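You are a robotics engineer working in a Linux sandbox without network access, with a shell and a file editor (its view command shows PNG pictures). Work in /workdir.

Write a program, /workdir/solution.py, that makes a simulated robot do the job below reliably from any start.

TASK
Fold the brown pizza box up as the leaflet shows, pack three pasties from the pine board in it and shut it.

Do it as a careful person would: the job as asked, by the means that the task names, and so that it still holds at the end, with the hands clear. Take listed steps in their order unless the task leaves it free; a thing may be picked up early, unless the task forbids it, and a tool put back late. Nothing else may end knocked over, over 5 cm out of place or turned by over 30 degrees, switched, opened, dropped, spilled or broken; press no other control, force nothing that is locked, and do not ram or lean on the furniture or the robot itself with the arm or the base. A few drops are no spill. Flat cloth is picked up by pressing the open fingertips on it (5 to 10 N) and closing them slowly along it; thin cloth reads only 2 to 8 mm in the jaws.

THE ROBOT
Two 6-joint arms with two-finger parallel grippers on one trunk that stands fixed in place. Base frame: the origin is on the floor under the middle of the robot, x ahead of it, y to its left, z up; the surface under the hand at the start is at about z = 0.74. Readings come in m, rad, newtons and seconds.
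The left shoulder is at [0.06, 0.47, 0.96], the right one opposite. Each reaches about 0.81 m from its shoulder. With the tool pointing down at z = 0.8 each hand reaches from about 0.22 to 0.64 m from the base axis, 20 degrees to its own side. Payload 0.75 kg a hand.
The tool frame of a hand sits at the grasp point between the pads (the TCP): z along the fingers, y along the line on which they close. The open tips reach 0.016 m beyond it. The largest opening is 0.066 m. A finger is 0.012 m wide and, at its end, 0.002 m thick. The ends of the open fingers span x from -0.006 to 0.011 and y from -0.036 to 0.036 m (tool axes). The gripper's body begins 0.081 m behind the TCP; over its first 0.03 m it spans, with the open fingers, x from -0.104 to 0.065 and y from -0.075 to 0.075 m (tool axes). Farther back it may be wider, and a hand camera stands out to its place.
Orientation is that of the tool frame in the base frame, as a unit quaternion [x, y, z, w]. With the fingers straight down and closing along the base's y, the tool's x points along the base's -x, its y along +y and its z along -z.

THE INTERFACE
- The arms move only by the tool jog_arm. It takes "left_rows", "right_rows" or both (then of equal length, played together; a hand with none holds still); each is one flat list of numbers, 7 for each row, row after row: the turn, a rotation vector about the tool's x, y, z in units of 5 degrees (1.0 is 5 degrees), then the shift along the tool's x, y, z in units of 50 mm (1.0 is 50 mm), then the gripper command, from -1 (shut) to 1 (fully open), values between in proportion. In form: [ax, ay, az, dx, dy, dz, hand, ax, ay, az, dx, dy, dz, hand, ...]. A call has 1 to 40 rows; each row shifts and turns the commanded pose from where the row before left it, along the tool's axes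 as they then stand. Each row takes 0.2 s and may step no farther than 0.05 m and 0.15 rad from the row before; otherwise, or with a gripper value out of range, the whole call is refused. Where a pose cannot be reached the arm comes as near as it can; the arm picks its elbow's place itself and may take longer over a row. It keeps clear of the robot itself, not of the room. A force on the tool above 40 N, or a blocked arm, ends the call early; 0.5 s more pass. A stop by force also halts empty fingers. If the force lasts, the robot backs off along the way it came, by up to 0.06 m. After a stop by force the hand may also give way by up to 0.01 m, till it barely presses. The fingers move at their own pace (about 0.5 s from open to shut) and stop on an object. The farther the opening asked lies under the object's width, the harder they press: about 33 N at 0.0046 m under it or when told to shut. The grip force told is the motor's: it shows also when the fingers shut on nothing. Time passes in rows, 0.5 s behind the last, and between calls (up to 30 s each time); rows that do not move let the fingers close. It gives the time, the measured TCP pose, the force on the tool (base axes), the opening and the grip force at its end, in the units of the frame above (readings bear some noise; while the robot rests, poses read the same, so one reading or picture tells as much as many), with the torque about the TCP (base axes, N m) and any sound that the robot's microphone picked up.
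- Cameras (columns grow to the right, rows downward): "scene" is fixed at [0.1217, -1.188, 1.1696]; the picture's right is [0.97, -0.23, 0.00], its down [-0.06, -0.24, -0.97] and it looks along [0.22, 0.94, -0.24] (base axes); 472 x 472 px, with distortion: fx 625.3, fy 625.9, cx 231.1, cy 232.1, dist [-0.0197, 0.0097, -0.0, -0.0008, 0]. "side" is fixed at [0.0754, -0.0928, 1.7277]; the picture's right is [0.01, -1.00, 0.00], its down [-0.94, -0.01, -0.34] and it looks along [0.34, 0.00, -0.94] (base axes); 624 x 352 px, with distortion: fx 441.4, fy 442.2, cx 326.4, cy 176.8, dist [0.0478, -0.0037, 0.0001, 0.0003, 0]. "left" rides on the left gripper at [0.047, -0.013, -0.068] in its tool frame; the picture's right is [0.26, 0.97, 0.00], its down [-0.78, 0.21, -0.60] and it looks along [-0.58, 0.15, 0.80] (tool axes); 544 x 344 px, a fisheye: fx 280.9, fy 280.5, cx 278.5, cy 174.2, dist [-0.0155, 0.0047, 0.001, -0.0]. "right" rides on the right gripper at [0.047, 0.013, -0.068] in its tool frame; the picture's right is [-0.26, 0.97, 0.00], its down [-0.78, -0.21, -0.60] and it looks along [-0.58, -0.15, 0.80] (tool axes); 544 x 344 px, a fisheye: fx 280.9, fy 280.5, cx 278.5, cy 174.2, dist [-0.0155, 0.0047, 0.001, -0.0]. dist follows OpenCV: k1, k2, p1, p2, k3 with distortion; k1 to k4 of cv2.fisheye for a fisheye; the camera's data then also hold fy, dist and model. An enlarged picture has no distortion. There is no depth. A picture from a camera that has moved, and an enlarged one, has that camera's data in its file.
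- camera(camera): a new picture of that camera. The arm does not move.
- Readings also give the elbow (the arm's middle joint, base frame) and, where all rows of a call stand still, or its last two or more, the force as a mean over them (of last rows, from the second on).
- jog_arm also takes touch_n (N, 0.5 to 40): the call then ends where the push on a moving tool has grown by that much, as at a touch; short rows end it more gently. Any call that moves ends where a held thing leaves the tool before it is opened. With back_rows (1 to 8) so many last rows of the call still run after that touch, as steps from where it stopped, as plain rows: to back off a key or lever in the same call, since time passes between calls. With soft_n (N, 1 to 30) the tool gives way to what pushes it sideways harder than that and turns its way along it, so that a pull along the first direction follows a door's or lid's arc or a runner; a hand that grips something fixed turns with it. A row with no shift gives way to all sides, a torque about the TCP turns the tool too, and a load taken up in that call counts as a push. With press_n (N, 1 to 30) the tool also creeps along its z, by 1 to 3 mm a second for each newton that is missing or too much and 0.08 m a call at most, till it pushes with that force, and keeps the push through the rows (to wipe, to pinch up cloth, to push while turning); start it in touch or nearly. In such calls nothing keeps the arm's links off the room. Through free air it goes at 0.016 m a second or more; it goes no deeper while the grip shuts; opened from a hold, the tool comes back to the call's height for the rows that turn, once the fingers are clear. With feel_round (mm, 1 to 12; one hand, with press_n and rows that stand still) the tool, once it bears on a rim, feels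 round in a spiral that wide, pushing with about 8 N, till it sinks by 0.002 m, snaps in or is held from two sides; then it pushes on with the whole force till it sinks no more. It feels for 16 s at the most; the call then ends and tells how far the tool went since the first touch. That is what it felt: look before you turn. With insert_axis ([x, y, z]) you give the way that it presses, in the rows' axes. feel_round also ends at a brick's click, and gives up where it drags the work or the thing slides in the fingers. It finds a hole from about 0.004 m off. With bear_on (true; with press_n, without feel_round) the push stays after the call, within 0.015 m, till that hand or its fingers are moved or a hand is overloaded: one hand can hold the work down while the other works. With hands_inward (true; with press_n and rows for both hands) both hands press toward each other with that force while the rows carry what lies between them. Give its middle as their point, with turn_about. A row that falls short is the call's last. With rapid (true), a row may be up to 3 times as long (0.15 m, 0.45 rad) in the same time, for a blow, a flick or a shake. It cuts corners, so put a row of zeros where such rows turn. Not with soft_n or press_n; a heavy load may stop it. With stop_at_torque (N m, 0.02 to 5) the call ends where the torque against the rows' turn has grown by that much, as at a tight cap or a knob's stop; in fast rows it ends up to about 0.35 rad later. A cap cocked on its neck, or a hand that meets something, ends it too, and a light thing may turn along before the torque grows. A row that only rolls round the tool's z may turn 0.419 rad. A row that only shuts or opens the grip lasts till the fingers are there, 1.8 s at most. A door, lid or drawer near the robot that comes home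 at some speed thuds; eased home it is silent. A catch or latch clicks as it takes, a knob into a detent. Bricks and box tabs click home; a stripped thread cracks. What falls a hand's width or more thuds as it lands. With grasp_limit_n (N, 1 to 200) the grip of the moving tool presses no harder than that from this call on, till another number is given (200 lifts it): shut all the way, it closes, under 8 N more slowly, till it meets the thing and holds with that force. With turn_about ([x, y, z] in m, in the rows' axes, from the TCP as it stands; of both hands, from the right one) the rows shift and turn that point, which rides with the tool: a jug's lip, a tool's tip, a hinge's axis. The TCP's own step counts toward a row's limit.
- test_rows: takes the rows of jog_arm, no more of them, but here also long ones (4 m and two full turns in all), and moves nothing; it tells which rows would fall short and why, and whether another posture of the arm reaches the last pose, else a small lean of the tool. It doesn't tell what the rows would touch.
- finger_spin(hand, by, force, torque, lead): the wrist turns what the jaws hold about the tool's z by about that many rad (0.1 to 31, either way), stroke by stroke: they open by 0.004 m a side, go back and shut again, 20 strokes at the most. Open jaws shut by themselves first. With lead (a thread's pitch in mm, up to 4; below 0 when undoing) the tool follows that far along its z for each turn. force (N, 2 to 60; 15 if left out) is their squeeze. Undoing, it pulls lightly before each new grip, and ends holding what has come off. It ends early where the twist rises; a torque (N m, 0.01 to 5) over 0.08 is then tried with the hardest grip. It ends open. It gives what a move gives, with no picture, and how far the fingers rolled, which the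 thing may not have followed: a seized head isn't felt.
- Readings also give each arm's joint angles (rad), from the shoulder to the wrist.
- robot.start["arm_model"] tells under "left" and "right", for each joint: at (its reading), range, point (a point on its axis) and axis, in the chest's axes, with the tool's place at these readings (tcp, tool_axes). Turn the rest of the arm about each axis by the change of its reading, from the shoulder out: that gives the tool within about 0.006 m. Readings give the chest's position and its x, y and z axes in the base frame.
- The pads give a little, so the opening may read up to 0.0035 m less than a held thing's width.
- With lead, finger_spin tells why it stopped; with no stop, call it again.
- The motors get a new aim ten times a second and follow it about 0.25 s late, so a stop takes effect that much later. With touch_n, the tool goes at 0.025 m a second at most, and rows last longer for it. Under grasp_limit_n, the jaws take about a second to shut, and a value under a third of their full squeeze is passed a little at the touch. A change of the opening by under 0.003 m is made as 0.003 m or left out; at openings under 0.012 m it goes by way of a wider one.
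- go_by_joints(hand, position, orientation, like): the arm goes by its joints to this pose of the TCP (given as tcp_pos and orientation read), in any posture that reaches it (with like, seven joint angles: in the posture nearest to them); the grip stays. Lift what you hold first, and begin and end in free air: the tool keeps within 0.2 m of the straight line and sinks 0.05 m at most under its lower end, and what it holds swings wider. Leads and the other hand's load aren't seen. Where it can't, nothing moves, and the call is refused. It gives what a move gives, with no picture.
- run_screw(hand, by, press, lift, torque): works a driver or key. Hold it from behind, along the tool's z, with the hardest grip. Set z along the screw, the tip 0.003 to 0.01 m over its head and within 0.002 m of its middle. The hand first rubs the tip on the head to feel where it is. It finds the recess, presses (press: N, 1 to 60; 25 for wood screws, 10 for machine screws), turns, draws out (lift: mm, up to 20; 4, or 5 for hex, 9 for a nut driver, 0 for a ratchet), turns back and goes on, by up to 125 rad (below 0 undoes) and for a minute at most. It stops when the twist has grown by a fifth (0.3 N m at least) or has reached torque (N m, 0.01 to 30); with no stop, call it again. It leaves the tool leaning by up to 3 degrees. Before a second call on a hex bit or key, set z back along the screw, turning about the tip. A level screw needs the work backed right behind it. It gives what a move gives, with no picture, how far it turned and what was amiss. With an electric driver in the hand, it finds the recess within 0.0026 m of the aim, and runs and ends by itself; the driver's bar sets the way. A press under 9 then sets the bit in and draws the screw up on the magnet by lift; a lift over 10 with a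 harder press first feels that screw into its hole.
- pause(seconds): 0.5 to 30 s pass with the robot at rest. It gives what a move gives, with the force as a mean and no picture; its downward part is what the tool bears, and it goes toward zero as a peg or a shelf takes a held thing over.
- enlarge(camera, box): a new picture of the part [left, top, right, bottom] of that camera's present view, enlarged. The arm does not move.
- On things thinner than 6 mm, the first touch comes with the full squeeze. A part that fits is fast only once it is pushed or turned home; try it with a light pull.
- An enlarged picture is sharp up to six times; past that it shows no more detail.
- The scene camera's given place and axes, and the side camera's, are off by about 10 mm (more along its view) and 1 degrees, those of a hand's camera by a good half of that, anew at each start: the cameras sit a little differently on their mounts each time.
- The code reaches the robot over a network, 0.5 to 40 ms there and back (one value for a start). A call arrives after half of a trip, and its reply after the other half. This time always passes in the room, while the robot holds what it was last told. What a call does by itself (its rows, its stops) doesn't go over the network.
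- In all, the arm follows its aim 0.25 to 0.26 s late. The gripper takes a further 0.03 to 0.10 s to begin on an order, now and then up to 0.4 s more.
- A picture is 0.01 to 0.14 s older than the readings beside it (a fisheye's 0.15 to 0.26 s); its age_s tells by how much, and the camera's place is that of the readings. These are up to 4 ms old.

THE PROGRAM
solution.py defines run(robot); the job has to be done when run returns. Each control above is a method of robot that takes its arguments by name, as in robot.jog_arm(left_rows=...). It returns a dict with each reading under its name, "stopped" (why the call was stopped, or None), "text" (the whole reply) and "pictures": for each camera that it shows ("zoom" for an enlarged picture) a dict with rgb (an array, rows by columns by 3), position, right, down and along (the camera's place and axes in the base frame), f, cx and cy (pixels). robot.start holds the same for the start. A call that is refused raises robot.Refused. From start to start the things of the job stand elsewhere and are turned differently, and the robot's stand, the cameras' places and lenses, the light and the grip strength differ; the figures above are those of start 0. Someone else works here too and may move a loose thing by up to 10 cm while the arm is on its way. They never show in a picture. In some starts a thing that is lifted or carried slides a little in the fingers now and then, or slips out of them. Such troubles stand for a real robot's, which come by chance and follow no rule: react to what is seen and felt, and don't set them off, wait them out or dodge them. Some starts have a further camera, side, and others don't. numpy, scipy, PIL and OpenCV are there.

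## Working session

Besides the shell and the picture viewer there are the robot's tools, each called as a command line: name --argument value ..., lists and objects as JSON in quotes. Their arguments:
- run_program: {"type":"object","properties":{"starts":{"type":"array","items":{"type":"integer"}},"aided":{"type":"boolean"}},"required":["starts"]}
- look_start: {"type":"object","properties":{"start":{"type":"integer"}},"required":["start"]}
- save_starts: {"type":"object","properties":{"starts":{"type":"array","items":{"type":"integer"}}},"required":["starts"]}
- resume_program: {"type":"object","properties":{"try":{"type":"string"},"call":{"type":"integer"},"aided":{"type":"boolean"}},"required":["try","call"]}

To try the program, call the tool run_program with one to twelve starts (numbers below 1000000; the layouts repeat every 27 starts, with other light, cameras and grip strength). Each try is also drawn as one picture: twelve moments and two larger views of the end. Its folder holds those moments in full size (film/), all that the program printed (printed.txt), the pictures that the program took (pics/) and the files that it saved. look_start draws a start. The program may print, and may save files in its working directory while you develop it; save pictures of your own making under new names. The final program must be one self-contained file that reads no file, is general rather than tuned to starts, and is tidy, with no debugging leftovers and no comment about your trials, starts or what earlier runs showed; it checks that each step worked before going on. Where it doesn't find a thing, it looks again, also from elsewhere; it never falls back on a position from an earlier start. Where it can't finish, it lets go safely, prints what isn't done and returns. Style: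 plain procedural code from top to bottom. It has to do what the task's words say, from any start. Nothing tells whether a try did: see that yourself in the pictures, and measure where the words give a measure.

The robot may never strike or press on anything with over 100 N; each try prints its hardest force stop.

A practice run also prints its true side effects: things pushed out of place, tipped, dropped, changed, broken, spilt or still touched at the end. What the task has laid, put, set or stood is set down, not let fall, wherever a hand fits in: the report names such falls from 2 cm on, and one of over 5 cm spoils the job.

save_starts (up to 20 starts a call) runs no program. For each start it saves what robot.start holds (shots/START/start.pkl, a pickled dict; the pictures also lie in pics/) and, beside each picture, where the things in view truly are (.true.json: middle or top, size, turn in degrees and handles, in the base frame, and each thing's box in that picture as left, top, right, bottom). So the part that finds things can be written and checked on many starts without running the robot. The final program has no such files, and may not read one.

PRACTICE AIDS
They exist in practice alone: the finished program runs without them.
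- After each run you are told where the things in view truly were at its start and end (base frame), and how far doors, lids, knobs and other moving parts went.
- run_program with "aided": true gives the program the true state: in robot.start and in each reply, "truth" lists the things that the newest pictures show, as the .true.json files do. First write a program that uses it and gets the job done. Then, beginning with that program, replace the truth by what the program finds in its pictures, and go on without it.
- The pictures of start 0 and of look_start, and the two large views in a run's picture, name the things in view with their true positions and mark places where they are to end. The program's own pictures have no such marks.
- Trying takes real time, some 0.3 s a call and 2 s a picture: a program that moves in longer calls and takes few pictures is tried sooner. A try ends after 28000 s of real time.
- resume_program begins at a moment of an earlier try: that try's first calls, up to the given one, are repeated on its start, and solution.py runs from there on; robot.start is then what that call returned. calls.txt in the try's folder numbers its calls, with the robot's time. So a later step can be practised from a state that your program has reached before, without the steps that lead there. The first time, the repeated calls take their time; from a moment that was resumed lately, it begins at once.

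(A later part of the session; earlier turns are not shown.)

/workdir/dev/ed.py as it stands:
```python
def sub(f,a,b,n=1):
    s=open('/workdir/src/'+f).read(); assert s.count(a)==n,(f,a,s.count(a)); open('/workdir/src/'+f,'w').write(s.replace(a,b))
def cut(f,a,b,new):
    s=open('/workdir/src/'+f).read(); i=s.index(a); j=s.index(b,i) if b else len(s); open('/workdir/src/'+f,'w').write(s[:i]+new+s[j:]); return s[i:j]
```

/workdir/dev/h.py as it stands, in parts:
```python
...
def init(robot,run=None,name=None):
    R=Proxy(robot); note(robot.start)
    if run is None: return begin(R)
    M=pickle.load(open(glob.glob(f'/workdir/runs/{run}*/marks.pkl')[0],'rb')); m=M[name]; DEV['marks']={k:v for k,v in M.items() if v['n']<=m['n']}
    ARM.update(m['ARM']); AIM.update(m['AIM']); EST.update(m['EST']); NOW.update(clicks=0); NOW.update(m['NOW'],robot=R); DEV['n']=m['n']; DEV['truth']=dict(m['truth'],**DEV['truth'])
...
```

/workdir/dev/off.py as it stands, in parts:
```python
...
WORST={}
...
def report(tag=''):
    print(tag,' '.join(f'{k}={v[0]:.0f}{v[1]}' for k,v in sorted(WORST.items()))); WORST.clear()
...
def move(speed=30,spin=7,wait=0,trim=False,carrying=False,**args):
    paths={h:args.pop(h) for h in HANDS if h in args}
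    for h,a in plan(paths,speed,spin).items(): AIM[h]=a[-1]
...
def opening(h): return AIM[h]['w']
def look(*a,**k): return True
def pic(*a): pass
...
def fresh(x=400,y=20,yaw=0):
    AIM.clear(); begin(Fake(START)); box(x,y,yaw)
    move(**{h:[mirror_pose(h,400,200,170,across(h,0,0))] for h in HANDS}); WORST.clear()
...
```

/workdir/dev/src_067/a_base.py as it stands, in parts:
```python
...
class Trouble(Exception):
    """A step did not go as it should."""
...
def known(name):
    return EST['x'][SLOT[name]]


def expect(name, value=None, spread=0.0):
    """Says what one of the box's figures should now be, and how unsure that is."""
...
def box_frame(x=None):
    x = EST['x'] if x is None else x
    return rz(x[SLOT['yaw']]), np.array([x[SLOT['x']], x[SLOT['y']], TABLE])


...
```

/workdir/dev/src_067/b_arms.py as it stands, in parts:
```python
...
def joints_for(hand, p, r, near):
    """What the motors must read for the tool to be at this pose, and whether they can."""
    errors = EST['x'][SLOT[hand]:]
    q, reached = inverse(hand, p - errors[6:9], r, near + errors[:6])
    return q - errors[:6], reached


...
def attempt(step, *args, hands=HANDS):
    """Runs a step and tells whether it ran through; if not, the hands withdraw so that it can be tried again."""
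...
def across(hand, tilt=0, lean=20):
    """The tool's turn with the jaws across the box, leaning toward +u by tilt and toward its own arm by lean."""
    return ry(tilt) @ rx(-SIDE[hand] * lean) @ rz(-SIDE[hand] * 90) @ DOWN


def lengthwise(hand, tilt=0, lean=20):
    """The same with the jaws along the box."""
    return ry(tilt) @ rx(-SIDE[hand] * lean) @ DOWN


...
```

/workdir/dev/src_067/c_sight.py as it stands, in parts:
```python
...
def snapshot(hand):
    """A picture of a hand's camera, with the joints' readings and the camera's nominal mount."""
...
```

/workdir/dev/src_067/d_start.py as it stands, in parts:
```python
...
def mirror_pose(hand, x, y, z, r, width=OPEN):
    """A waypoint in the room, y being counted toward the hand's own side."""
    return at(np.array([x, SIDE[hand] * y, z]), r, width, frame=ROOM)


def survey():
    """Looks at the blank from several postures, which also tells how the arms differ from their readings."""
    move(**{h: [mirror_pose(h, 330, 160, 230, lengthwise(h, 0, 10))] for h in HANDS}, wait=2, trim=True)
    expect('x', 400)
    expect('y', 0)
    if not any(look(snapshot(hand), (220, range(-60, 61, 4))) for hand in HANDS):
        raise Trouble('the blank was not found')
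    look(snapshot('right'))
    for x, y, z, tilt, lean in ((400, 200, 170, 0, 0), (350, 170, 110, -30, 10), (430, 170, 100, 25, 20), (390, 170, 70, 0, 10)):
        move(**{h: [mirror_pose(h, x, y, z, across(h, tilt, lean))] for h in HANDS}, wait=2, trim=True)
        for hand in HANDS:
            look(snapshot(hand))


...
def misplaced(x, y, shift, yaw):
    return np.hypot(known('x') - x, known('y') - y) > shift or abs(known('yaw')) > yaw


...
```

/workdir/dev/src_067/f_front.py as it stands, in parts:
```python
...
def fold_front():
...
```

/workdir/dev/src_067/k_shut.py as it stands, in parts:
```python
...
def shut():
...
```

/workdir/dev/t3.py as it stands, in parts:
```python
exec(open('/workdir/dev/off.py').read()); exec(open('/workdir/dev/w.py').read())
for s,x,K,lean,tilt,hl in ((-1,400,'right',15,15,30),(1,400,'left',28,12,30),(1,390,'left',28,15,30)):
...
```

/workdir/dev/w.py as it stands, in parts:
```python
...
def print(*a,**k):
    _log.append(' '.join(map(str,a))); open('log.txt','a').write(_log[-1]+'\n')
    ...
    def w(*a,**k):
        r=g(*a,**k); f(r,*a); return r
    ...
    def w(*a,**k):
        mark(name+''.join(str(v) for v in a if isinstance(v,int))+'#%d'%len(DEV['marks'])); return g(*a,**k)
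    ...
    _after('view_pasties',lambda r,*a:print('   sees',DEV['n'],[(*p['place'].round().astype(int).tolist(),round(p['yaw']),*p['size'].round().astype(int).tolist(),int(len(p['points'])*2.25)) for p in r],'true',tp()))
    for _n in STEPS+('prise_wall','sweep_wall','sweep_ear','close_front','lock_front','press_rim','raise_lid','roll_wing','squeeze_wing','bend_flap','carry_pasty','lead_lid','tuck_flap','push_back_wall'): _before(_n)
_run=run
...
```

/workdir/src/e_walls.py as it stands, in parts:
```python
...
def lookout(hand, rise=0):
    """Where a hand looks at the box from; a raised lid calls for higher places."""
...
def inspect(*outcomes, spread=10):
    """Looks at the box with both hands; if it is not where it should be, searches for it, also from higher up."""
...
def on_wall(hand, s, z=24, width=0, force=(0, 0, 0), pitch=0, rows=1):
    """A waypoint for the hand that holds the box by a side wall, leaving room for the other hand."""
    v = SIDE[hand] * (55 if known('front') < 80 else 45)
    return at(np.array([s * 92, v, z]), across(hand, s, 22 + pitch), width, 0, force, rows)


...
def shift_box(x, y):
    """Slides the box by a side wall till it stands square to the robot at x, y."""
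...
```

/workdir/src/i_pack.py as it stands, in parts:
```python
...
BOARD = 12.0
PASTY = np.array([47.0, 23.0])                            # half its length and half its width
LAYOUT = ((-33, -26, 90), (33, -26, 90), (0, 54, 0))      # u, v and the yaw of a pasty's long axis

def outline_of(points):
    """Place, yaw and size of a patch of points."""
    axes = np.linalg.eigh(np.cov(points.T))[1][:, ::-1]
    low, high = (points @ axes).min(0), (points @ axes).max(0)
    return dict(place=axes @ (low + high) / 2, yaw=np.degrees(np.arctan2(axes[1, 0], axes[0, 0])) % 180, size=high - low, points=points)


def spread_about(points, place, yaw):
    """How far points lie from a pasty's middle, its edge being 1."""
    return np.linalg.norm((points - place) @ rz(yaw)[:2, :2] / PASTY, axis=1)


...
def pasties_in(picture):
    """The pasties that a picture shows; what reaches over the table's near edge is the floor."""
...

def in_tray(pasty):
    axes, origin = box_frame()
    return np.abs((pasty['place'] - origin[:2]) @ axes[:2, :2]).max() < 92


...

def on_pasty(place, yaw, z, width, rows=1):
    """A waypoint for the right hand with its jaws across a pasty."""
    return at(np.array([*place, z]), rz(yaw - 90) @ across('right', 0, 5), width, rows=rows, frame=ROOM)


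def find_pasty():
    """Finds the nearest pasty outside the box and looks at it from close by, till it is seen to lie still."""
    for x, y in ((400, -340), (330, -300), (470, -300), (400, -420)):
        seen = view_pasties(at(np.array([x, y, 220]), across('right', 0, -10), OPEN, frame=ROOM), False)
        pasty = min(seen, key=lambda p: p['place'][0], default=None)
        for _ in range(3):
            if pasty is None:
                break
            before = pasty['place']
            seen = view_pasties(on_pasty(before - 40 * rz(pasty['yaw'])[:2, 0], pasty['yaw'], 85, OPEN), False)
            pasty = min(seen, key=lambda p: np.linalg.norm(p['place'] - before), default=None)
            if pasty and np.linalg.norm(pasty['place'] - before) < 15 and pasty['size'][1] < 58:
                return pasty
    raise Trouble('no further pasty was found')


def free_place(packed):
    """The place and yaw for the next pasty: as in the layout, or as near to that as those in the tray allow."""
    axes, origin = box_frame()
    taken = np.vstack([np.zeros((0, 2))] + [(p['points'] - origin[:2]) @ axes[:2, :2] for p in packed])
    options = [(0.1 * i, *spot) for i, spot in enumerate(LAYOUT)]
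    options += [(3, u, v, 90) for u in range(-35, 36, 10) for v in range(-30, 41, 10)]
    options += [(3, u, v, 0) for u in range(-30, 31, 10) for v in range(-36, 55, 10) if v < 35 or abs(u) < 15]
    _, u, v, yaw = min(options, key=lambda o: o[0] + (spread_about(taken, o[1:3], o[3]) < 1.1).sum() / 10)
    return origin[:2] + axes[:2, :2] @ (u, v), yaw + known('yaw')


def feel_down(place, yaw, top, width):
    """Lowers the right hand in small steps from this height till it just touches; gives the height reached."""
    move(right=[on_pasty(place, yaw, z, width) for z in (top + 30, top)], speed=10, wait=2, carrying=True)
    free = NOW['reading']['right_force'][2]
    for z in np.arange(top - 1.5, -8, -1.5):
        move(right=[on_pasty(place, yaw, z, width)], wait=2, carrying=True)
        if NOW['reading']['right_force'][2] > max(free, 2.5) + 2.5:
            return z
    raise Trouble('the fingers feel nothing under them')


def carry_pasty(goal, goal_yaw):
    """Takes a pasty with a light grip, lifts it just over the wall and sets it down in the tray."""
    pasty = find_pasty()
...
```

View /workdir/t.png

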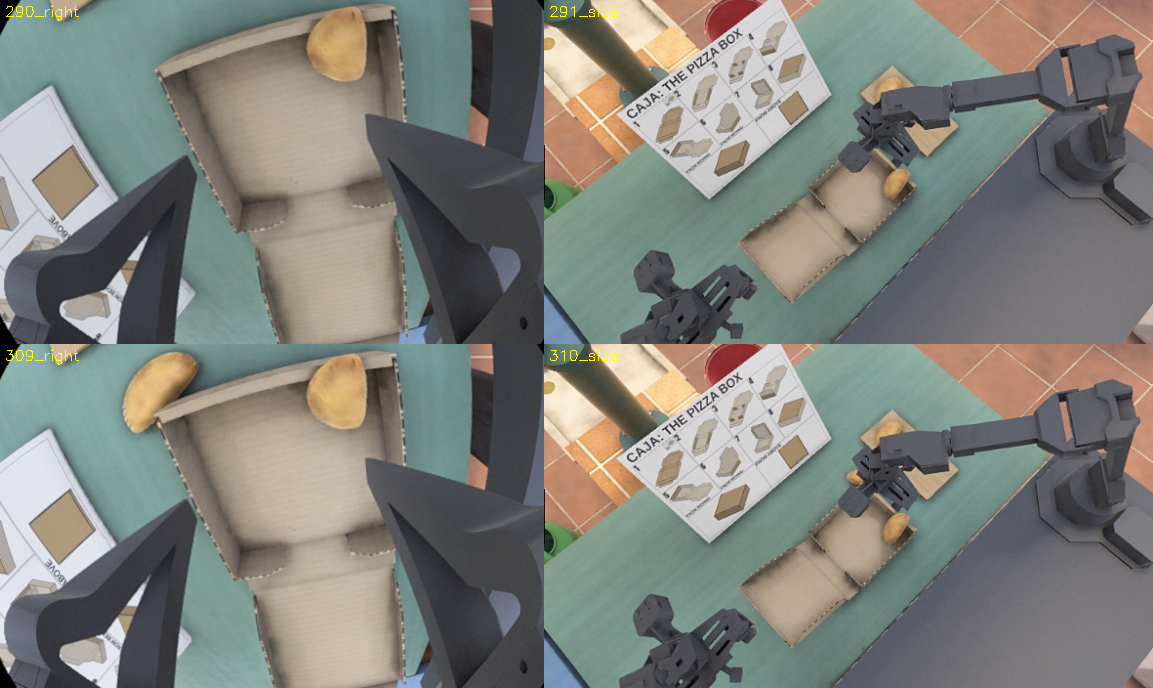

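```bash
cd /workdir; cp -r src dev/src_070; python - <<'E'
import sys; sys.path.insert(0,'dev')
from ed import *
f='i_pack.py'
sub(f,"LAYOUT = ((-33, -26, 90), (33, -26, 90), (0, 54, 0))      # u, v and the yaw of a pasty's long axis",
      "LAYOUT = ((0, 54, 0), (-33, -26, 90), (33, -26, 90))      # u, v and the yaw of a pasty's long axis")
sub(f,"""    return dict(place=axes @ (low + high) / 2, yaw=np.degrees(np.arctan2(axes[1, 0], axes[0, 0])) % 180, size=high - low, points=points)""",
"""    yaw = (np.degrees(np.arctan2(axes[1, 0], axes[0, 0])) + 40) % 180 - 40
    return dict(place=axes @ (low + high) / 2, yaw=yaw, size=high - low, points=points)""")
cut(f,"def in_tray(pasty):","def on_pasty(",'''def to_box(points):
    axes, origin = box_frame()
    return (points - origin[:2]) @ axes[:2, :2]


def from_box(u, v, yaw):
    axes, origin = box_frame()
    return origin[:2] + axes[:2, :2] @ (u, v), yaw + known('yaw')


def view_pasties(waypoint, packed):
    """The pasties in the tray, or those outside it, as the right hand sees them from a waypoint."""
    move(right=[waypoint], wait=2, trim=True)
    return [pasty for pasty in pasties_in(snapshot('right')) if (np.abs(to_box(pasty['place'])).max() < 96) == packed]


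''')
cut(f,"def find_pasty():",None,'''def find_pasty():
    """Finds the next pasty, first one that lies by the box, and looks at it closely till it is seen to lie still."""
    for x, y in ((400, -340), (330, -300), (470, -300), (400, -420)):
        seen = view_pasties(at(np.array([x, y, 220]), across('right', 0, -10), OPEN, frame=ROOM), False)
        pasty = min(seen, key=lambda p: (p['place'][1] < -250, p['place'][0]), default=None)
        for _ in range(3):
            if pasty is None:
                break
            before = pasty['place']
            seen = view_pasties(on_pasty(before - 40 * rz(pasty['yaw'])[:2, 0], pasty['yaw'], 85, OPEN), False)
            pasty = min(seen, key=lambda p: np.linalg.norm(p['place'] - before), default=None)
            if pasty and np.linalg.norm(pasty['place'] - before) < 15 and pasty['size'][1] < 58:
                return pasty
    raise Trouble('no further pasty was found')


def free_spot(packed):
    """The spot for the next pasty: as in the layout, or as near to that as those in the tray and the reach allow."""
    taken = to_box(np.vstack([np.zeros((0, 2))] + [pasty['points'] for pasty in packed]))
    options = [(0.1 * i, spot) for i, spot in enumerate(LAYOUT)]
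    options += [(3, (u, v, 90)) for u in range(-35, 36, 10) for v in range(-30, 41, 10)]
    options += [(3, (u, v, 0)) for u in range(-30, 31, 10) for v in range(-36, 55, 10) if v < 35 or abs(u) < 15]
    return min((cost + (spread_about(taken, spot[:2], spot[2]) < 1.1).sum() / 10, spot)
               for cost, spot in options if from_box(*spot)[0][1] < 22)[1]


def feel_down(place, yaw, top, width):
    """Lowers the right hand in small steps from this height till it just touches; gives the height reached."""
    move(right=[on_pasty(place, yaw, z, width) for z in (top + 30, top)], speed=10, wait=2, carrying=True)
    free = NOW['reading']['right_force'][2]
    for z in np.arange(top - 1.5, -8, -1.5):
        move(right=[on_pasty(place, yaw, z, width)], wait=2, carrying=True)
        if NOW['reading']['right_force'][2] > max(free, 2.5) + 2.5:
            return z
    raise Trouble('the fingers feel nothing under them')


def carry_pasty(pasty, spot):
    """Takes a pasty with a light grip, carries it just over the front wall and sets it down in the tray."""
    start, goal = (pasty['place'], pasty['yaw']), from_box(*spot)
    z = feel_down(*start, BOARD + 6, OPEN)
    move(right=[on_pasty(*start, z, 0)], wait=8, grasp_limit_n=4)
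    width = opening('right')
    if not 30 < width < 56:
        raise Trouble('the pasty is not in the jaws')
    move(right=[on_pasty(*start, 72, 0)], speed=12, carrying=True)
    way = [from_box(spot[0], v, 90) for v in (-145, -40)] + [goal]
    move(right=[on_pasty(*place, 72, 0) for place in way], speed=25, wait=2, trim=True, carrying=True)
    if opening('right') < 25:
        raise Trouble('the pasty slipped out')
    z = feel_down(*goal, CARD + 8, 0)
    move(right=[on_pasty(*goal, z + 1, width + 8, 4)], wait=1)
    move(right=[on_pasty(*goal, 70, width + 8)], speed=12, grasp_limit_n=200)


def draw_in(points):
    """Takes a pasty that lies or leans with one end against the front wall and draws it clear of the flap's way."""
    u, start = points[:, 0].mean(), max(points[:, 1].max() - 25, -58)

    def jaws(v, z, width, rows=1):
        return at(np.array([u, v, z]), across('right', -u / 5, 0), width, rows=rows)

    move(right=[jaws(start, 95, 62)], wait=1, trim=True)
    move(right=[jaws(start, 14, 62)], speed=10, wait=1)
    move(right=[jaws(start, 14, 0)], wait=8, grasp_limit_n=4)
    width = min(opening('right') + 12, OPEN)
    move(right=[jaws(-10, 14, 0), jaws(-10, 14, width, 4)], speed=6, wait=2)
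    move(right=[jaws(-10, 70, width)], speed=12, grasp_limit_n=200)


def pack():
    shift_box(380, -55)
    draws = 0
    for _ in range(14):
        packed = view_pasties(at(np.array([0, -75, 170]), across('right', 0, 0), OPEN), True)
        outlines = [to_box(pasty['points']) for pasty in packed]
        at_wall = [points for points in outlines if points[:, 1].min() < -78 and np.ptp(points[:, 0]) < 66]
        if at_wall and draws < 3:
            draws += 1
            attempt(draw_in, at_wall[0])
        elif len(packed) >= 3:
            return
        else:
            pasty = find_pasty()
            clear_of_it = np.clip(pasty['place'][1] + 175, -55, 35)
            if misplaced(380, clear_of_it, 20, 8):
                shift_box(380, clear_of_it)
                continue
            attempt(carry_pasty, pasty, free_spot(packed))
        inspect()
    raise Trouble('the three pasties are not all in the box')


''')
E
sed -i "s/'carry_pasty','lead_lid'/'carry_pasty','draw_in','lead_lid'/" dev/w.py
cat > /tmp/r.py <<'E'
exec(open('/workdir/dev/off.py').read())
for by in (-67,-55,-20,0,35,47):
  for bx in (365,395):
    fresh(bx,by); expect('back',32)
    bad=[]
    opts=list(LAYOUT)+[(u,v,90) for u in (-35,35) for v in (-30,0,40)]+[(u,v,0) for u in (-30,30) for v in (-36,-6,34)]
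    for s in opts:
        if from_box(*s)[0][1]>=22: continue
        try:
            move(right=[on_pasty((400,-300),90,72,0)])
            way=[from_box(s[0],v,90) for v in (-145,-40)]+[from_box(*s)]
            move(right=[on_pasty(*p,72,0) for p in way]+[on_pasty(*way[-1],0,0)])
        except Trouble as t: bad.append(s)
    report(f'{bx},{by} bad {bad}')
    try:
        move(right=[at(np.array([0, -75, 170]), across('right', 0, 0), OPEN)])
        for u in (-50,0,50): draw_in(np.array([[u,-40.]]))
        move(**{h:[lookout(h)] for h in HANDS}); 
        move(right=[on_wall('right',-1,z,44) for z in (130,65,24)])
    except Trouble as t: print('  ',t)
    report('   draw')
E
python /tmp/r.py
```

```text
365,-67 bad [] hands=57 r limit=16j1 r q5=39 stand=100r table=62rcarr-1
   draw hands=91 l limit=49j4 l q5=72 r limit=20j1 r q5=20 stand=46r table=65rcarr-1
395,-67 bad [] hands=62 r limit=12j1 r q5=41 stand=130r table=62rcarr-1
   draw hands=93 l limit=48j4 l q5=72 r limit=16j1 r q5=23 stand=76r table=65rcarr-1
365,-55 bad [] hands=45 r limit=14j1 r q5=40 stand=100r table=62rcarr-1
   draw hands=84 l limit=49j4 l q5=72 r limit=18j1 r q5=21 stand=46r table=65rcarr-1
395,-55 bad [] hands=45 r limit=9j1 r q5=41 stand=130r table=62rcarr-1
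   draw hands=84 l limit=48j4 l q5=72 r limit=14j1 r q5=24 stand=76r table=65rcarr-1
365,-20 bad [] hands=35 r limit=6j1 r q5=41 stand=100r table=62rcarr-1
   draw hands=52 l limit=48j4 l q5=72 r limit=11j1 r q5=23 stand=46r table=65rcarr-1
395,-20 bad [(35, 40, 90)] hands=35 r limit=1j1 r q5=42 stand=130r table=62rcarr+1
   draw hands=51 l limit=47j4 l q5=72 r limit=6j1 r q5=26 stand=76r table=65rcarr+1
365,0 bad [] hands=50 r limit=11j1 r q5=42 stand=100r table=62rcarr+1
   draw hands=40 l limit=47j4 l q5=72 r limit=14j1 r q5=24 stand=46r table=65rcarr+1
395,0 bad [] hands=50 r limit=6j1 r q5=43 stand=130r table=62rcarr+1
   draw hands=39 l limit=46j4 l q5=72 r limit=9j1 r q5=27 stand=76r table=65rcarr+1
365,35 bad [] hands=44 r limit=10j1 r q5=43 stand=100r table=62rcarr+1
   draw hands=7 l limit=44j4 l q5=71 r limit=5j1 r q5=27 stand=46r table=65rcarr+1
395,35 bad [] hands=44 r limit=3j1 r q5=44 stand=130r table=62rcarr+1
   the right hand cannot reach [442.  22. 770.]
   draw hands=7 r limit=0j1 r q5=64 stand=125r table=65rcarr+1
365,47 bad [] hands=32 r limit=6j1 r q5=43 stand=100r table=62rcarr+1
   the right hand cannot reach [412.  40. 770.]
   draw hands=1 r limit=3j1 r q5=63 stand=95r table=65rcarr+1
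395,47 bad [(33, -26, 90), (35, -30, 90)] hands=33 r limit=2j1 r q5=44 stand=130r table=62rcarr-1
   the right hand cannot reach [348.  40. 770.]
   draw hands=1 r limit=5j1 r q5=75 stand=125r table=65rcarr-1
```

```bash
cd /workdir; python - <<'E'
import sys; sys.path.insert(0,'dev')
from ed import *
f='i_pack.py'
cut(f,"    return min((cost + (spread_about","\n\ndef feel_down",'''    for _, spot in sorted((cost + (spread_about(taken, spot[:2], spot[2]) < 1.1).sum() / 10, spot) for cost, spot in options):
        beyond = on_pasty(*from_box(spot[0], spot[1] + 8, spot[2]), 0, 0)
        if joints_for('right', beyond['p'], beyond['R'], AIM['right']['q'])[1]:
            return spot
    raise Trouble('the tray is out of reach')
''')
sub(f,"175, -55, 35)","175, -55, 25)")
E
cat > /tmp/r.py <<'E'
exec(open('/workdir/dev/off.py').read())
for by in (-67,-43,-35,0,25,45):
  for bx in (365,395):
    fresh(bx,by); expect('back',32); move(left=[lookout('left')]); WORST.clear()
    packed=[]; out=[]
    for px,py,yaw in ((260,-300,100),(450,-350,-30),(600,-320,130)):
        move(right=[on_pasty((px,py),yaw,85,OPEN)])
        s=free_spot(packed); out.append(s)
        g=np.mgrid[-47:48:1.5,-23:24:1.5].reshape(2,-1).T; g=g[np.linalg.norm(g/PASTY,axis=1)<1]
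        p,y=from_box(*s); packed.append(dict(points=p+g@rz(y)[:2,:2].T))
        try:
            way=[from_box(s[0],v,90) for v in (-145,-40)]+[from_box(*s)]
            move(right=[on_pasty(*p,72,0) for p in way]+[on_pasty(*way[-1],0,0)])
        except Trouble as t: out.append('BAD')
    report(f'{bx},{by} {out}')
E
python /tmp/r.py
cat > solution.py <<'E'
exec(open('/workdir/dev/h.py').read()); exec(open('/workdir/dev/w.py').read())
_sb=shift_box
@guarded
def run(robot):
    init(robot,'070_start16','dropped50')
    pack(); pic('side'); shut()
E
grep -n "" runs/070_start16/calls.txt | sed -n '305,313p' | cut -c1-120
```

```text
365,-67 [(0, 54, 0), (-33, -26, 90), (33, -26, 90)] r limit=17j1 r q5=40 stand=52r table=62rcarr-1
395,-67 [(0, 54, 0), (-33, -26, 90), (33, -26, 90)] r limit=14j1 r q5=40 stand=52r table=62rcarr-1
365,-43 [(0, 54, 0), (-33, -26, 90), (33, -26, 90)] r limit=13j1 r q5=40 stand=52r table=62rcarr-1
395,-43 [(0, 54, 0), (-33, -26, 90), (33, -26, 90)] r limit=8j1 r q5=40 stand=52r table=62rcarr-1
365,-35 [(0, 54, 0), (-33, -26, 90), (33, -26, 90)] r limit=11j1 r q5=40 stand=52r table=62rcarr-1
395,-35 [(0, 54, 0), (-33, -26, 90), (33, -26, 90)] r limit=6j1 r q5=40 stand=52r table=62rcarr-1
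365,0 [(-33, -26, 90), (33, -26, 90), (-10, 44, 0)] r limit=6j1 r q5=40 stand=52r table=62rcarr+1
395,0 [(-33, -26, 90), (33, -26, 90), (-10, 34, 0)] r limit=3j1 r q5=40 stand=52r table=62rcarr+1
365,25 [(-33, -26, 90), (33, -26, 90), (-30, 34, 0)] r limit=4j1 r q5=40 stand=52r table=62rcarr+1
395,25 [(-33, -26, 90), (33, -26, 90), (-5, 10, 90)] r limit=4j1 r q5=40 stand=52r table=62rcarr+1
365,45 [(-33, -26, 90), (33, -26, 90), (-5, 10, 90)] r limit=4j1 r q5=40 stand=52r table=62rcarr+1
395,45 [(-33, -26, 90), (15, -30, 90), (-35, 10, 90)] r limit=4j1 r q5=40 stand=52r table=62rcarr+1
```

```bash
cd /workdir; head -5 runs/070_start16/calls.txt | cut -c1-150; grep -n "camera" runs/070_start16/calls.txt | tail -8 | cut -c1-120; tail -3 runs/070_start16/calls.txt | cut -c1-120
```

```text
1 2.3 s jog_arm
2 2.3 s camera
3 2.8 s camera
4 7.0 s jog_arm
5 7.0 s camera
251:251 502.9 s camera
253:253 504.9 s camera
263:263 522.7 s camera
264:264 522.7 s camera
266:266 524.5 s camera
267:267 524.5 s camera
269:269 527.1 s camera
271:271 530.0 s camera
270 530.0 s jog_arm
271 530.0 s camera
272 532.7 s jog_arm
```

resume_program --try "070_start16" --call 267 --aided true

```text
start 16: the program ran to its end; ended at 711 s after 109 calls; force stops 0; side effects: none; picture: runs/071_start16/film.png
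truly, at the start (base frame, m): brown pizza box middle [0.376, 0.008, 0.741], turned -22.0 degrees; pasty middle [0.373, -0.308, 0.764], turned -85.0 degrees; brown pizza box inside top [0.377, 0.01, 0.743], turned -22.0 degrees; pasty middle [0.533, -0.311, 0.764], turned -88.0 degrees; pasty middle [0.453, -0.31, 0.764], turned -96.0 degrees; pine board middle [0.453, -0.31, 0.746], turned -91.0 degrees; brown pizza box left side middle [0.269, 0.052, 0.741], turned to 0.0 degrees (shut 90.0, open 0.0); brown pizza box inner wall middle [0.31, -0.154, 0.741], turned to 0.0 degrees (shut 90.0, open 0.0); brown pizza box left front ear middle [0.223, -0.062, 0.741], turned to -0.0 degrees (shut 90.0, open 0.0); brown pizza box front wall middle [0.331, -0.104, 0.741], turned to -0.0 degrees (shut 90.0, open 0.0); brown pizza box wall top middle [0.32, -0.129, 0.741], turned to -0.0 degrees (shut 90.0, open 0.0); brown pizza box left back ear middle [0.314, 0.163, 0.741], turned to 0.0 degrees (shut 90.0, open 0.0); brown pizza box right front ear middle [0.437, -0.149, 0.741], turned to -0.0 degrees (shut 90.0, open 0.0); brown pizza box back wall middle [0.421, 0.12, 0.741], turned to -0.0 degrees (shut 90.0, open 0.0); brown pizza box right side middle [0.483, -0.035, 0.741], turned to 0.0 degrees (shut 90.0, open 0.0); brown pizza box right back ear middle [0.528, 0.076, 0.741], turned to 0.0 degrees (shut 90.0, open 0.0)
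truly, at the end (base frame, m): brown pizza box middle [0.378, -0.056, 0.741], turned 0.0 degrees; pasty middle [0.331, -0.082, 0.755], turned -84.0 degrees; brown pizza box inside top [0.378, -0.054, 0.743], turned 0.0 degrees; pasty middle [0.414, -0.075, 0.755], turned -91.0 degrees; pasty middle [0.378, -0.002, 0.755], turned -180.0 degrees; brown pizza box wall top middle [0.378, -0.149, 0.79], turned to 88.9 degrees (shut 90.0, open 0.0); brown pizza box front wall middle [0.378, -0.153, 0.766], turned to 89.4 degrees (shut 90.0, open 0.0); brown pizza box inner wall middle [0.378, -0.146, 0.766], turned to 90.3 degrees (shut 90.0, open 0.0); brown pizza box lid flap middle [0.378, -0.141, 0.765], turned to 85.8 degrees (shut 90.0, open 0.0); brown pizza box left front ear middle [0.315, -0.149, 0.766], turned to 89.6 degrees (shut 90.0, open 0.0); brown pizza box lid middle [0.378, -0.049, 0.787], turned to 94.0 degrees (shut 90.0, open 0.0); brown pizza box left lid wing middle [0.292, -0.052, 0.768], turned to 95.2 degrees (shut 90.0, open 0.0); brown pizza box left side middle [0.286, -0.056, 0.766], turned to 89.5 degrees (shut 90.0, open 0.0); brown pizza box right lid wing middle [0.463, -0.052, 0.768], turned to 95.6 degrees (shut 90.0, open 0.0); brown pizza box right side middle [0.469, -0.056, 0.766], turned to 89.5 degrees (shut 90.0, open 0.0); pine board middle [0.453, -0.31, 0.746], turned -91.0 degrees
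truly, parts that move: brown pizza box left side turns from 90 (shut) to 0 (open) degrees: 0 at the start, 0 to 89.5 on the way, 89.5 at the end; brown pizza box inner wall turns from 90 (shut) to 0 (open) degrees: 0 at the start, 0 to 90.3 on the way, 90.3 at the end; brown pizza box left front ear turns from 90 (shut) to 0 (open) degrees: -0 at the start, -0 to 89.6 on the way, 89.6 at the end; brown pizza box front wall turns from 90 (shut) to 0 (open) degrees: -0 at the start, -0 to 89.4 on the way, 89.4 at the end; brown pizza box wall top turns from 90 (shut) to 0 (open) degrees: -0 at the start, -0 to 88.9 on the way, 88.9 at the end; brown pizza box left back ear turns from 90 (shut) to 0 (open) degrees: 0 at the start, 0 to 90.1 on the way, 89.5 at the end; brown pizza box right front ear turns from 90 (shut) to 0 (open) degrees: -0 at the start, -0 to -0 on the way, -0 at the end; brown pizza box back wall turns from 90 (shut) to 0 (open) degrees: -0 at the start, -0 to 90.5 on the way, 87.5 at the end
     est 376  back=88 flap=58 lid=89 [(219, 0), (239, 0), (229, 0), (133, 48), (132, 53), (134, 54), (133, 69)]
[end: call 376, 711 s]
   true fr=89 ri=89 in=90 ba=88 li=94 fl=86 ne=90 nfe=90 nbe=90 nw=95 fa=90 ffe=90 fbe=90 fw=96 box 378,-56,0 est 377.4,-55.9,-0.1
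```

```bash
cd /workdir; cut -c1-260 runs/071_start16/log.txt
```

```text
[pack#27: call 267, 524 s]
   sees 269 [(332, -125, 78, 64, 48, 2439)] true [(334, -122, 781, -85, 44), (487, -176, 752, -155, 0), (533, -311, 764, -88, 0)]
[draw_in#28: call 269, 526 s]
   true fr=89 ri=89 in=90 ba=32 fl=64 ne=89 nfe=90 nbe=88 nw=96 fa=89 ffe=90 fbe=88 fw=96 box 378,-59,0 est 380.1,-54.5,-0.8
     est 277  [(201, 8), (121, 6)]
   sees 279 [(335, -82, 95, 84, 41, 2857)] true [(332, -84, 755, -85, 0), (487, -176, 752, -155, 0), (533, -311, 764, -88, 0)]
   sees 281 [(485, -180, 27, 85, 43, 3035), (534, -309, 94, 94, 46, 3377)] true [(332, -84, 755, -85, 0), (487, -176, 752, -155, 0), (533, -311, 764, -88, 0)]
   sees 283 [(482, -178, 25, 85, 39, 2666), (536, -311, 97, 93, 50, 3350)] true [(332, -84, 755, -85, 0), (487, -176, 752, -155, 0), (533, -311, 764, -88, 0)]
   true fr=89 ri=89 in=90 ba=32 fl=64 ne=89 nfe=90 nbe=88 nw=96 fa=89 ffe=90 fbe=88 fw=96 box 383,-11,-1 est 385.0,-6.3,-1.6
     est 291  [(203, 12), (120, 3)]
   sees 293 [(340, -34, 94, 87, 41, 2868)] true [(336, -34, 755, -85, 0), (487, -176, 752, -155, 0), (533, -311, 764, -88, 0)]
   sees 295 [(485, -181, 26, 84, 42, 2997), (534, -309, 95, 94, 45, 3242)] true [(336, -34, 755, -85, 0), (487, -176, 752, -155, 0), (533, -311, 764, -88, 0)]
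   sees 297 [(482, -178, 25, 85, 40, 2711), (536, -311, 98, 94, 48, 3244)] true [(336, -34, 755, -85, 0), (487, -176, 752, -155, 0), (533, -311, 764, -88, 0)]
[carry_pasty#29: call 297, 569 s]
   felt 307 4.5 [-0.5, -0.1, 5.7] [ 101.  -170.4    4.7]
   felt 315 5.0 [-2.5, -4.7, 6.6] [ 34.2 -26.7   7.9]
   true fr=89 ri=89 in=90 ba=32 fl=64 ne=89 nfe=90 nbe=88 nw=96 fa=89 ffe=90 fbe=88 fw=96 box 383,-11,-1 est 385.1,-6.3,-1.6
     est 320  [(235, 2), (110, 2)]
   sees 322 [(339, -32, 94, 83, 41, 2733), (420, -29, 88, 87, 43, 3071)] true [(336, -34, 755, -85, 0), (419, -29, 755, -92, 0), (533, -311, 764, -88, 0)]
   sees 324 [(534, -310, 94, 92, 46, 3271)] true [(336, -34, 755, -85, 0), (419, -29, 755, -92, 0), (533, -311, 764, -88, 0)]
   sees 326 [(534, -310, 91, 92, 45, 3327)] true [(336, -34, 755, -85, 0), (419, -29, 755, -92, 0), (533, -311, 764, -88, 0)]
   true fr=89 ri=89 in=90 ba=32 fl=64 ne=89 nfe=90 nbe=88 nw=96 fa=89 ffe=90 fbe=88 fw=96 box 380,-60,1 est 381.0,-55.1,0.1
     est 334  [(211, 1), (128, 4)]
   sees 336 [(336, -83, 96, 84, 41, 2810), (417, -78, 90, 88, 42, 3102)] true [(333, -85, 755, -84, 0), (416, -77, 755, -91, 0), (533, -311, 764, -88, 0)]
   sees 338 [(534, -310, 94, 93, 46, 3393)] true [(333, -85, 755, -84, 0), (416, -77, 755, -91, 0), (533, -311, 764, -88, 0)]
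   sees 340 [(534, -309, 91, 93, 45, 3357)] true [(333, -85, 755, -84, 0), (416, -77, 755, -91, 0), (533, -311, 764, -88, 0)]
[carry_pasty#30: call 340, 633 s]
   felt 343 15.0 [0.5, -0.1, 6.5] [ 153.3 -254.3   17. ]
   felt 351 5.0 [-5.4, -7.8, 7.4] [ 0.1 52.8  8.7]
   true fr=89 ri=89 in=90 ba=32 fl=64 ne=89 nfe=90 nbe=88 nw=96 fa=89 ffe=90 fbe=88 fw=96 box 380,-60,1 est 380.8,-55.0,0.0
     est 356  [(218, 1), (124, 3)]
   sees 358 [(336, -84, 95, 86, 41, 2859), (382, -6, 2, 89, 50, 3588), (416, -76, 91, 89, 42, 3087)] true [(333, -85, 755, -84, 0), (416, -77, 755, -91, 0), (379, -6, 755, -179, 0)]
[shut#31: call 359, 665 s]
[lead_lid#32: call 359, 665 s]
   true fr=89 ri=89 in=90 ba=90 li=62 fl=64 ne=89 nfe=90 nbe=90 nw=96 fa=89 ffe=90 fbe=90 fw=96 box 380,-61,0 est 379.8,-59.9,0.1
     est 365  back=88 flap=59 lid=64 [(167, 35), (247, 3), (247, 0)]
[tuck_flap#33: call 366, 686 s]
   true fr=89 ri=89 in=90 ba=88 li=94 fl=86 ne=90 nfe=90 nbe=90 nw=95 fa=90 ffe=90 fbe=90 fw=96 box 378,-56,0 est 377.2,-55.7,-0.1
     est 372  back=88 flap=57 lid=88 [(204, 0), (233, 0), (189, 0)]
   true fr=89 ri=89 in=90 ba=88 li=94 fl=86 ne=90 nfe=90 nbe=90 nw=95 fa=90 ffe=90 fbe=90 fw=96 box 378,-56,0 est 377.4,-55.9,-0.1
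     est 376  back=88 flap=58 lid=89 [(219, 0), (239, 0), (229, 0), (133, 48), (132, 53), (134, 54), (133, 69)]
[end: call 376, 711 s]
   true fr=89 ri=89 in=90 ba=88 li=94 fl=86 ne=90 nfe=90 nbe=90 nw=95 fa=90 ffe=90 fbe=90 fw=96 box 378,-56,0 est 377.4,-55.9,-0.1
[(331, -82, 755, -84, 0), (414, -75, 755, -91, 0), (378, -2, 755, -180, 0)]
```

View /workdir/runs/071_start16/film.png

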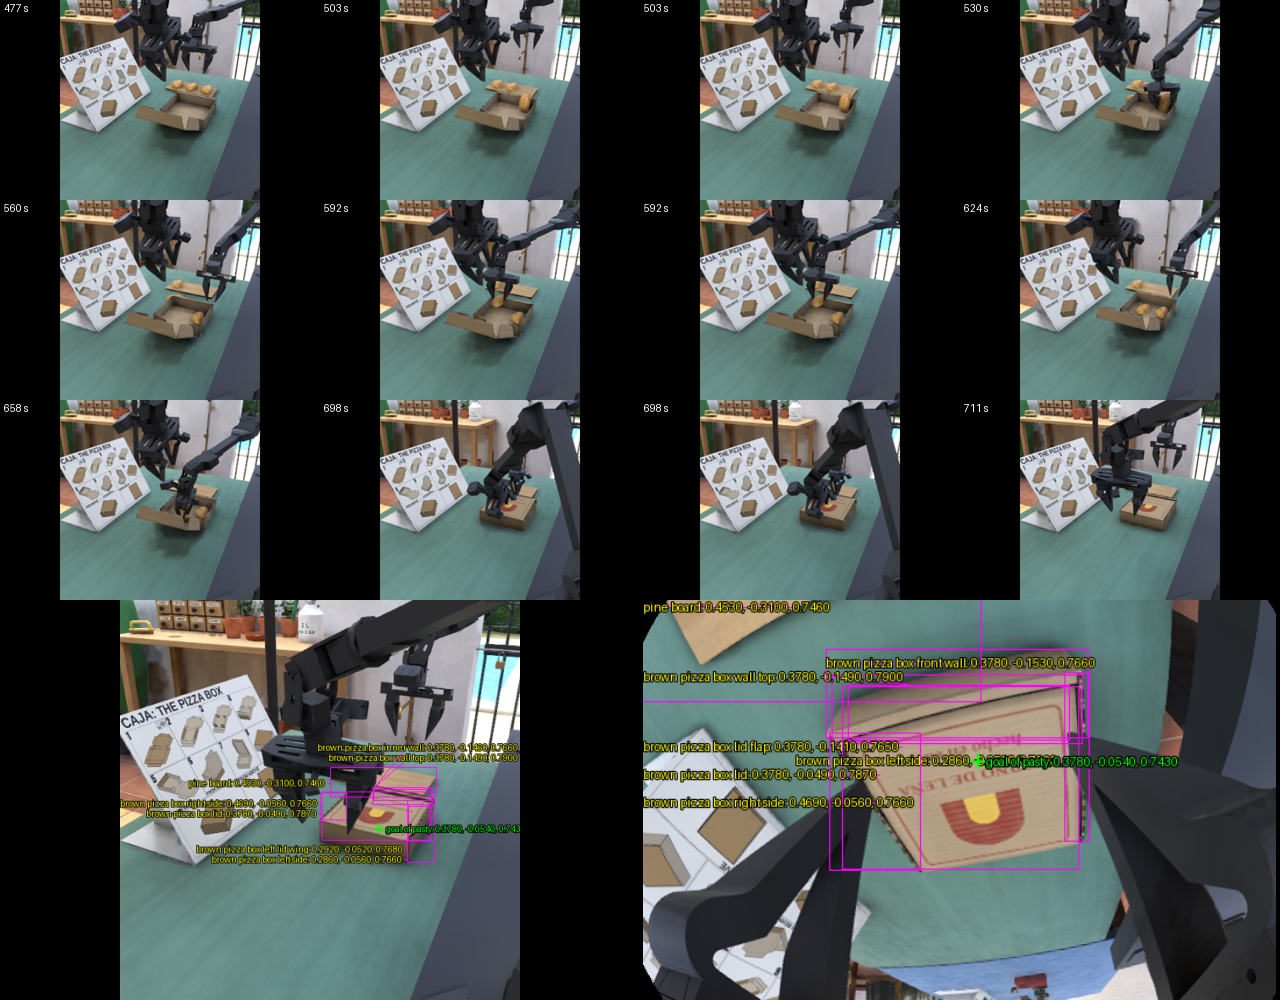

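```bash
cd /workdir; grep -n -A12 "fold_front" runs/059_start2/log.txt | cut -c1-220 | head -40; cat > solution.py <<'E'
exec(open('/workdir/dev/h.py').read()); exec(open('/workdir/dev/w.py').read())
@guarded
def run(robot):
    init(robot,'059_start2','close_front#13')
    print({n:round(known(n)) for n in NAMES[1:]})
    fold_front(); pic('scene')
E
```

```text
38:[fold_front#11: call 139, 256 s]
39-   slid 139 box 392,16,1 est 395.0,21.4,0.9 []
40-[close_front#12: call 139, 256 s]
41-   true front=51.8 rim=50.1 inner=63.2 near=86.9 nfe=84.9 nbe=82.9 far=84.2 ffe=83.8 fbe=87.3 box 394,19,2 est 396.8,25.1,1.9
42-     est 158  front=51 inner=53 rim=58 [(204, 4), (182, 84), (226, 3), (224, 0), (139, 47), (214, 43), (170, 15), (183, 75)]
43-   slid 158 box 394,19,2 est 396.8,25.1,1.9 []
44-[close_front#13: call 158, 306 s]
45-  !! 164 stopped in row 4 (right hand): the force on the tool passed its limit at 40 N (the readings are from after the stop); the commanded pose is now the measured one
46-close_front: stopped in row 4 (right hand): the force on the tool passed its limit at 40 N (the readings are from after the stop); the commanded pose is now the measured one
47-   true front=52.5 rim=50.5 inner=31.5 near=86.9 nfe=85.0 nbe=82.8 far=83.2 ffe=84.3 fbe=87.2 box 395,27,2 est 397.2,33.6,2.0
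48-     est 173  front=51 inner=51 rim=57 [(127, 4), (174, 83), (127, 56), (205, 4), (127, 46), (175, 73), (123, 4), (174, 73)]
49-   slid 191 box 397,20,-1 est 398.7,14.6,-0.9 [(183, 5), (87, 117), (182, 2), (81, 114), (188, 3), (81, 114)]
50-[close_front#14: call 191, 362 s]
```

resume_program --try "059_start2" --call 158 --aided true

```text
start 2: the program ran to its end; ended at 360 s after 27 calls; force stops 0; side effects: none; picture: runs/072_start2/film.png
truly, at the start (base frame, m): brown pizza box middle [0.353, 0.025, 0.741], turned -19.0 degrees; pasty middle [0.472, -0.351, 0.764], turned -101.0 degrees; brown pizza box inside top [0.354, 0.027, 0.743], turned -19.0 degrees; pasty middle [0.317, -0.312, 0.764], turned -98.0 degrees; pasty middle [0.395, -0.332, 0.764], turned -109.0 degrees; brown pizza box front wall middle [0.313, -0.089, 0.741], turned to -0.0 degrees (shut 90.0, open 0.0); brown pizza box left side middle [0.244, 0.064, 0.741], turned to 0.0 degrees (shut 90.0, open 0.0); brown pizza box left front ear middle [0.203, -0.052, 0.741], turned to -0.0 degrees (shut 90.0, open 0.0); brown pizza box wall top middle [0.304, -0.114, 0.741], turned to -0.0 degrees (shut 90.0, open 0.0); pine board middle [0.395, -0.332, 0.746], turned -104.0 degrees; brown pizza box inner wall middle [0.295, -0.14, 0.741], turned to 0.0 degrees (shut 90.0, open 0.0); brown pizza box right side middle [0.462, -0.013, 0.741], turned to 0.0 degrees (shut 90.0, open 0.0); brown pizza box right front ear middle [0.421, -0.129, 0.741], turned to -0.0 degrees (shut 90.0, open 0.0); brown pizza box back wall middle [0.393, 0.139, 0.741], turned to -0.0 degrees (shut 90.0, open 0.0); brown pizza box left back ear middle [0.284, 0.177, 0.741], turned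 to 0.0 degrees (shut 90.0, open 0.0); brown pizza box right back ear middle [0.502, 0.1, 0.741], turned to 0.0 degrees (shut 90.0, open 0.0)
truly, at the end (base frame, m): brown pizza box middle [0.393, 0.02, 0.742], turned 2.0 degrees; pasty middle [0.472, -0.351, 0.764], turned -101.0 degrees; brown pizza box inside top [0.393, 0.022, 0.743], turned 2.0 degrees; pasty middle [0.317, -0.312, 0.764], turned -98.0 degrees; pasty middle [0.395, -0.332, 0.764], turned -109.0 degrees; brown pizza box wall top middle [0.396, -0.073, 0.79], turned to 88.9 degrees (shut 90.0, open 0.0); brown pizza box left front ear middle [0.333, -0.075, 0.766], turned to 89.6 degrees (shut 90.0, open 0.0); brown pizza box front wall middle [0.396, -0.077, 0.766], turned to 89.4 degrees (shut 90.0, open 0.0); brown pizza box left back ear middle [0.325, 0.115, 0.766], turned to 82.8 degrees (shut 90.0, open 0.0); brown pizza box inner wall middle [0.396, -0.07, 0.766], turned to 90.2 degrees (shut 90.0, open 0.0); brown pizza box back wall middle [0.39, 0.141, 0.742], turned to -0.1 degrees (shut 90.0, open 0.0); brown pizza box lid middle [0.386, 0.256, 0.741], turned to 0.1 degrees (shut 90.0, open 0.0); brown pizza box right back ear middle [0.455, 0.116, 0.766], turned to 87.2 degrees (shut 90.0, open 0.0); brown pizza box right front ear middle [0.459, -0.071, 0.766], turned to 89.6 degrees (shut 90.0, open 0.0); brown pizza box left lid wing middle [0.28, 0.256, 0.742], turned to 0.3 degrees (shut 90.0, open 0.0); brown pizza box right lid wing middle [0.492, 0.263, 0.742], turned to 0.3 degrees (shut 90.0, open 0.0)
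truly, parts that move: brown pizza box front wall turns from 90 (shut) to 0 (open) degrees: -0 at the start, -0 to 90.5 on the way, 89.4 at the end; brown pizza box left side turns from 90 (shut) to 0 (open) degrees: 0 at the start, 0 to 146.7 on the way, 89.2 at the end; brown pizza box left front ear turns from 90 (shut) to 0 (open) degrees: -0 at the start, -27.9 to 157.6 on the way, 89.6 at the end; brown pizza box wall top turns from 90 (shut) to 0 (open) degrees: -0 at the start, -0.3 to 96.3 on the way, 88.9 at the end; brown pizza box inner wall turns from 90 (shut) to 0 (open) degrees: 0 at the start, -0.2 to 111.3 on the way, 90.2 at the end; brown pizza box right side turns from 90 (shut) to 0 (open) degrees: 0 at the start, 0 to 140.1 on the way, 89.2 at the end; brown pizza box right front ear turns from 90 (shut) to 0 (open) degrees: -0 at the start, -11.7 to 161.2 on the way, 89.6 at the end; brown pizza box back wall turns from 90 (shut) to 0 (open) degrees: -0 at the start, -0.2 to 2.8 on the way, -0.1 at the end
     est 184  front=90 inner=90 rim=90 [(175, 9), (219, 0), (136, 17), (151, 80)]
[end: call 185, 359 s]
   true fr=89 ri=89 in=90 ne=89 nfe=90 nbe=83 fa=89 ffe=90 fbe=87 box 393,20,2 est 397.4,25.6,2.2
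```

```bash
cd /workdir; python - <<'E'
import sys; sys.path.insert(0,'dev')
from ed import *
f='d_start.py'
cut(f,"    move(**{h: [mirror_pose(h, 330, 160, 230","    look(snapshot('right'))",'''    expect('x', 400)
    expect('y', 0)
    for x, y, z in ((330, 160, 230), (420, 150, 270), (330, 280, 270)):
        move(**{h: [mirror_pose(h, x, y, z, lengthwise(h, 0, 10))] for h in HANDS}, wait=2, trim=True)
        if any(look(snapshot(hand), (220, range(-60, 61, 4))) for hand in HANDS):
            break
    else:
        raise Trouble('the blank was not found')
''')
E
cat > /tmp/r.py <<'E'
exec(open('/workdir/dev/off.py').read())
for x, y, z in ((330, 160, 230), (420, 150, 270), (330, 280, 270),(400,200,170)):
    move(**{h: [mirror_pose(h, x, y, z, lengthwise(h, 0, 10))] for h in HANDS}); report(str((x,y,z)))
E
python /tmp/r.py; cat src/[a-y]_*.py > solution.py; python -m py_compile solution.py; python -m pyflakes solution.py 2>&1 | head; awk 'length>130{print FILENAME":"NR": "length}' solution.py; wc -l solution.py; grep -n "open(\|pickle\|truth\|debug" solution.py; python - <<'E'
import ast,re
s=open('/workdir/solution.py').read(); t=ast.parse(s)
for n in t.body:
    names=[n.name] if isinstance(n,(ast.FunctionDef,ast.ClassDef)) else [x.id for a in getattr(n,'targets',[]) for x in ast.walk(a) if isinstance(x,ast.Name)]
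    for k in names:
        if len(re.findall(r'\b'+k+r'\b',s))<2: print('unused',k)
print([ (m.start(),len(m.group())) for m in re.finditer(r'\n{4,}',s)])
for m in re.finditer(r'(\n+)# -----',s): print(len(m.group(1)),end=' ')
E
```

```text
(330, 160, 230) l limit=52j1 l q5=70 r limit=52j1 r q5=70 stand=204l table=238lcarr+1
(420, 150, 270) l limit=42j4 l q5=73 r limit=42j4 r q5=73 stand=232l table=291lcarr+1
(330, 280, 270) l limit=44j4 l q5=77 r limit=44j4 r q5=77 stand=236l table=321lcarr+1
(400, 200, 170) l limit=53j4 l q5=63 r limit=53j4 r q5=63 stand=231l table=221lcarr+1
python3.13: No module named pyflakes
solution.py:317: 139
solution.py:693: 134
solution.py:800: 137
solution.py:894: 140
solution.py:897: 149
solution.py:943: 135
solution.py:979: 136
1415 solution.py
[]
3 3 3 3 3 3 3 3 3 3 
```

```bash
cd /workdir; awk 'length>125{print NR": "$0}' solution.py
```

```text
316:         reply = NOW['robot'].jog_arm(**{h + '_rows': [v for row, _ in part for v in row] for h, part in parts.items()}, **args)
317:         NOW.update(reading=reply, clicks=NOW['clicks'] + sum(line.count('click') for line in reply['text'].split('\n') if 'heard' in line))
414:     picture['card'] = ramp(warm, 0.13, 0.19) * ramp(-warm, -0.6, -0.52) * ramp(yellow, -0.05, 0.01) * ramp(light, -1.05, -0.85)
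416:     picture['pasty'] = ramp(yellow + 0.1 * glare, 0.32, 0.38) * ramp(warm + 0.15 * glare, 0.3, 0.4) * ramp(-warm, -0.85, -0.75) \
655:     for x, y, z, tilt, lean in ((400, 200, 170, 0, 0), (350, 170, 110, -30, 10), (430, 170, 100, 25, 20), (390, 170, 70, 0, 10)):
690:                         F=push * (drag * ways[h] / max(np.linalg.norm(ways[h]), 10) - [0, 0, 1])) for h, spot in spots.items()}
693:     move(**together(tips(3, start), tips(3, start, 7, rows=2), tips(3, start, 7, 0.6), tips(3, end, 7, 0.6)), speed=8, spin=2, wait=1)
778:     move(**{h: [pinch(h, 2, -2.5, 64), pinch(h, 2, -2.5, 64, pushes[h] if h == helper else 6, rows=2)] for h in HANDS}, speed=10)
800:         return at(np.array([s * u, SIDE[hand] * 85, z + 5 * sind(lean)]), across(hand, s * tilt, lean), OPEN, s * SIDE[hand], push, rows)
894:     move(**{hand: [finger(start, 85, 48), finger(start, 65, 48)], helper: [on_wall(helper, s, z, 44) for z in (90, 65)]}, wait=1, trim=True)
897:     move(**{hand: [finger(angle, force=1.5) for angle in range(-40, 141, 20)] + [squeeze(36, 88), squeeze(18 - 4 * end, 88 + end)]}, speed=7, wait=1)
926:     move(left=[on_wall('left', -1, z, 44) for z in (90, 65)], right=[hook(-214, z)['right'] for z in (90, 45)], wait=1, trim=True)
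942:         path = [(-1, -200, 30, 45, 60), (-1, -170, 22, 45, 60), (-1, -125, 25, 45, 60, (2, 0)), (-1, -100, 30, 42, 56, (3, 0))]
943:     path += [(1, -62, 55, 27, 44, (2, -4)), (1, -61, 42, 20, 42, (1, -4)), (1, -65, 31, 10, 36, (0, -3)), (1, -70, 24, 2, 30, (0, -1))]
979:         move(left=[on_wall('left', -1, z, 44) for z in (90, 65)], right=[front_finger(1, -200, 90, 25, 24)['right']], wait=1, trim=True)
1044:         return on_panel(name, {name: angle, 'back': known('back') + (angle - start) / 10}, point, width, r=rz(-s * 15), rows=rows)
1210:     for _, spot in sorted((cost + (spread_about(taken, spot[:2], spot[2]) < 1.1).sum() / 10, spot) for cost, spot in options):
1334:     upper, lower = [axes.T @ (r @ [0, v, 0] + t - origin) for (r, t), v in ((frames['lid'], 306), (frames['flap'], 328 + reach))]
```

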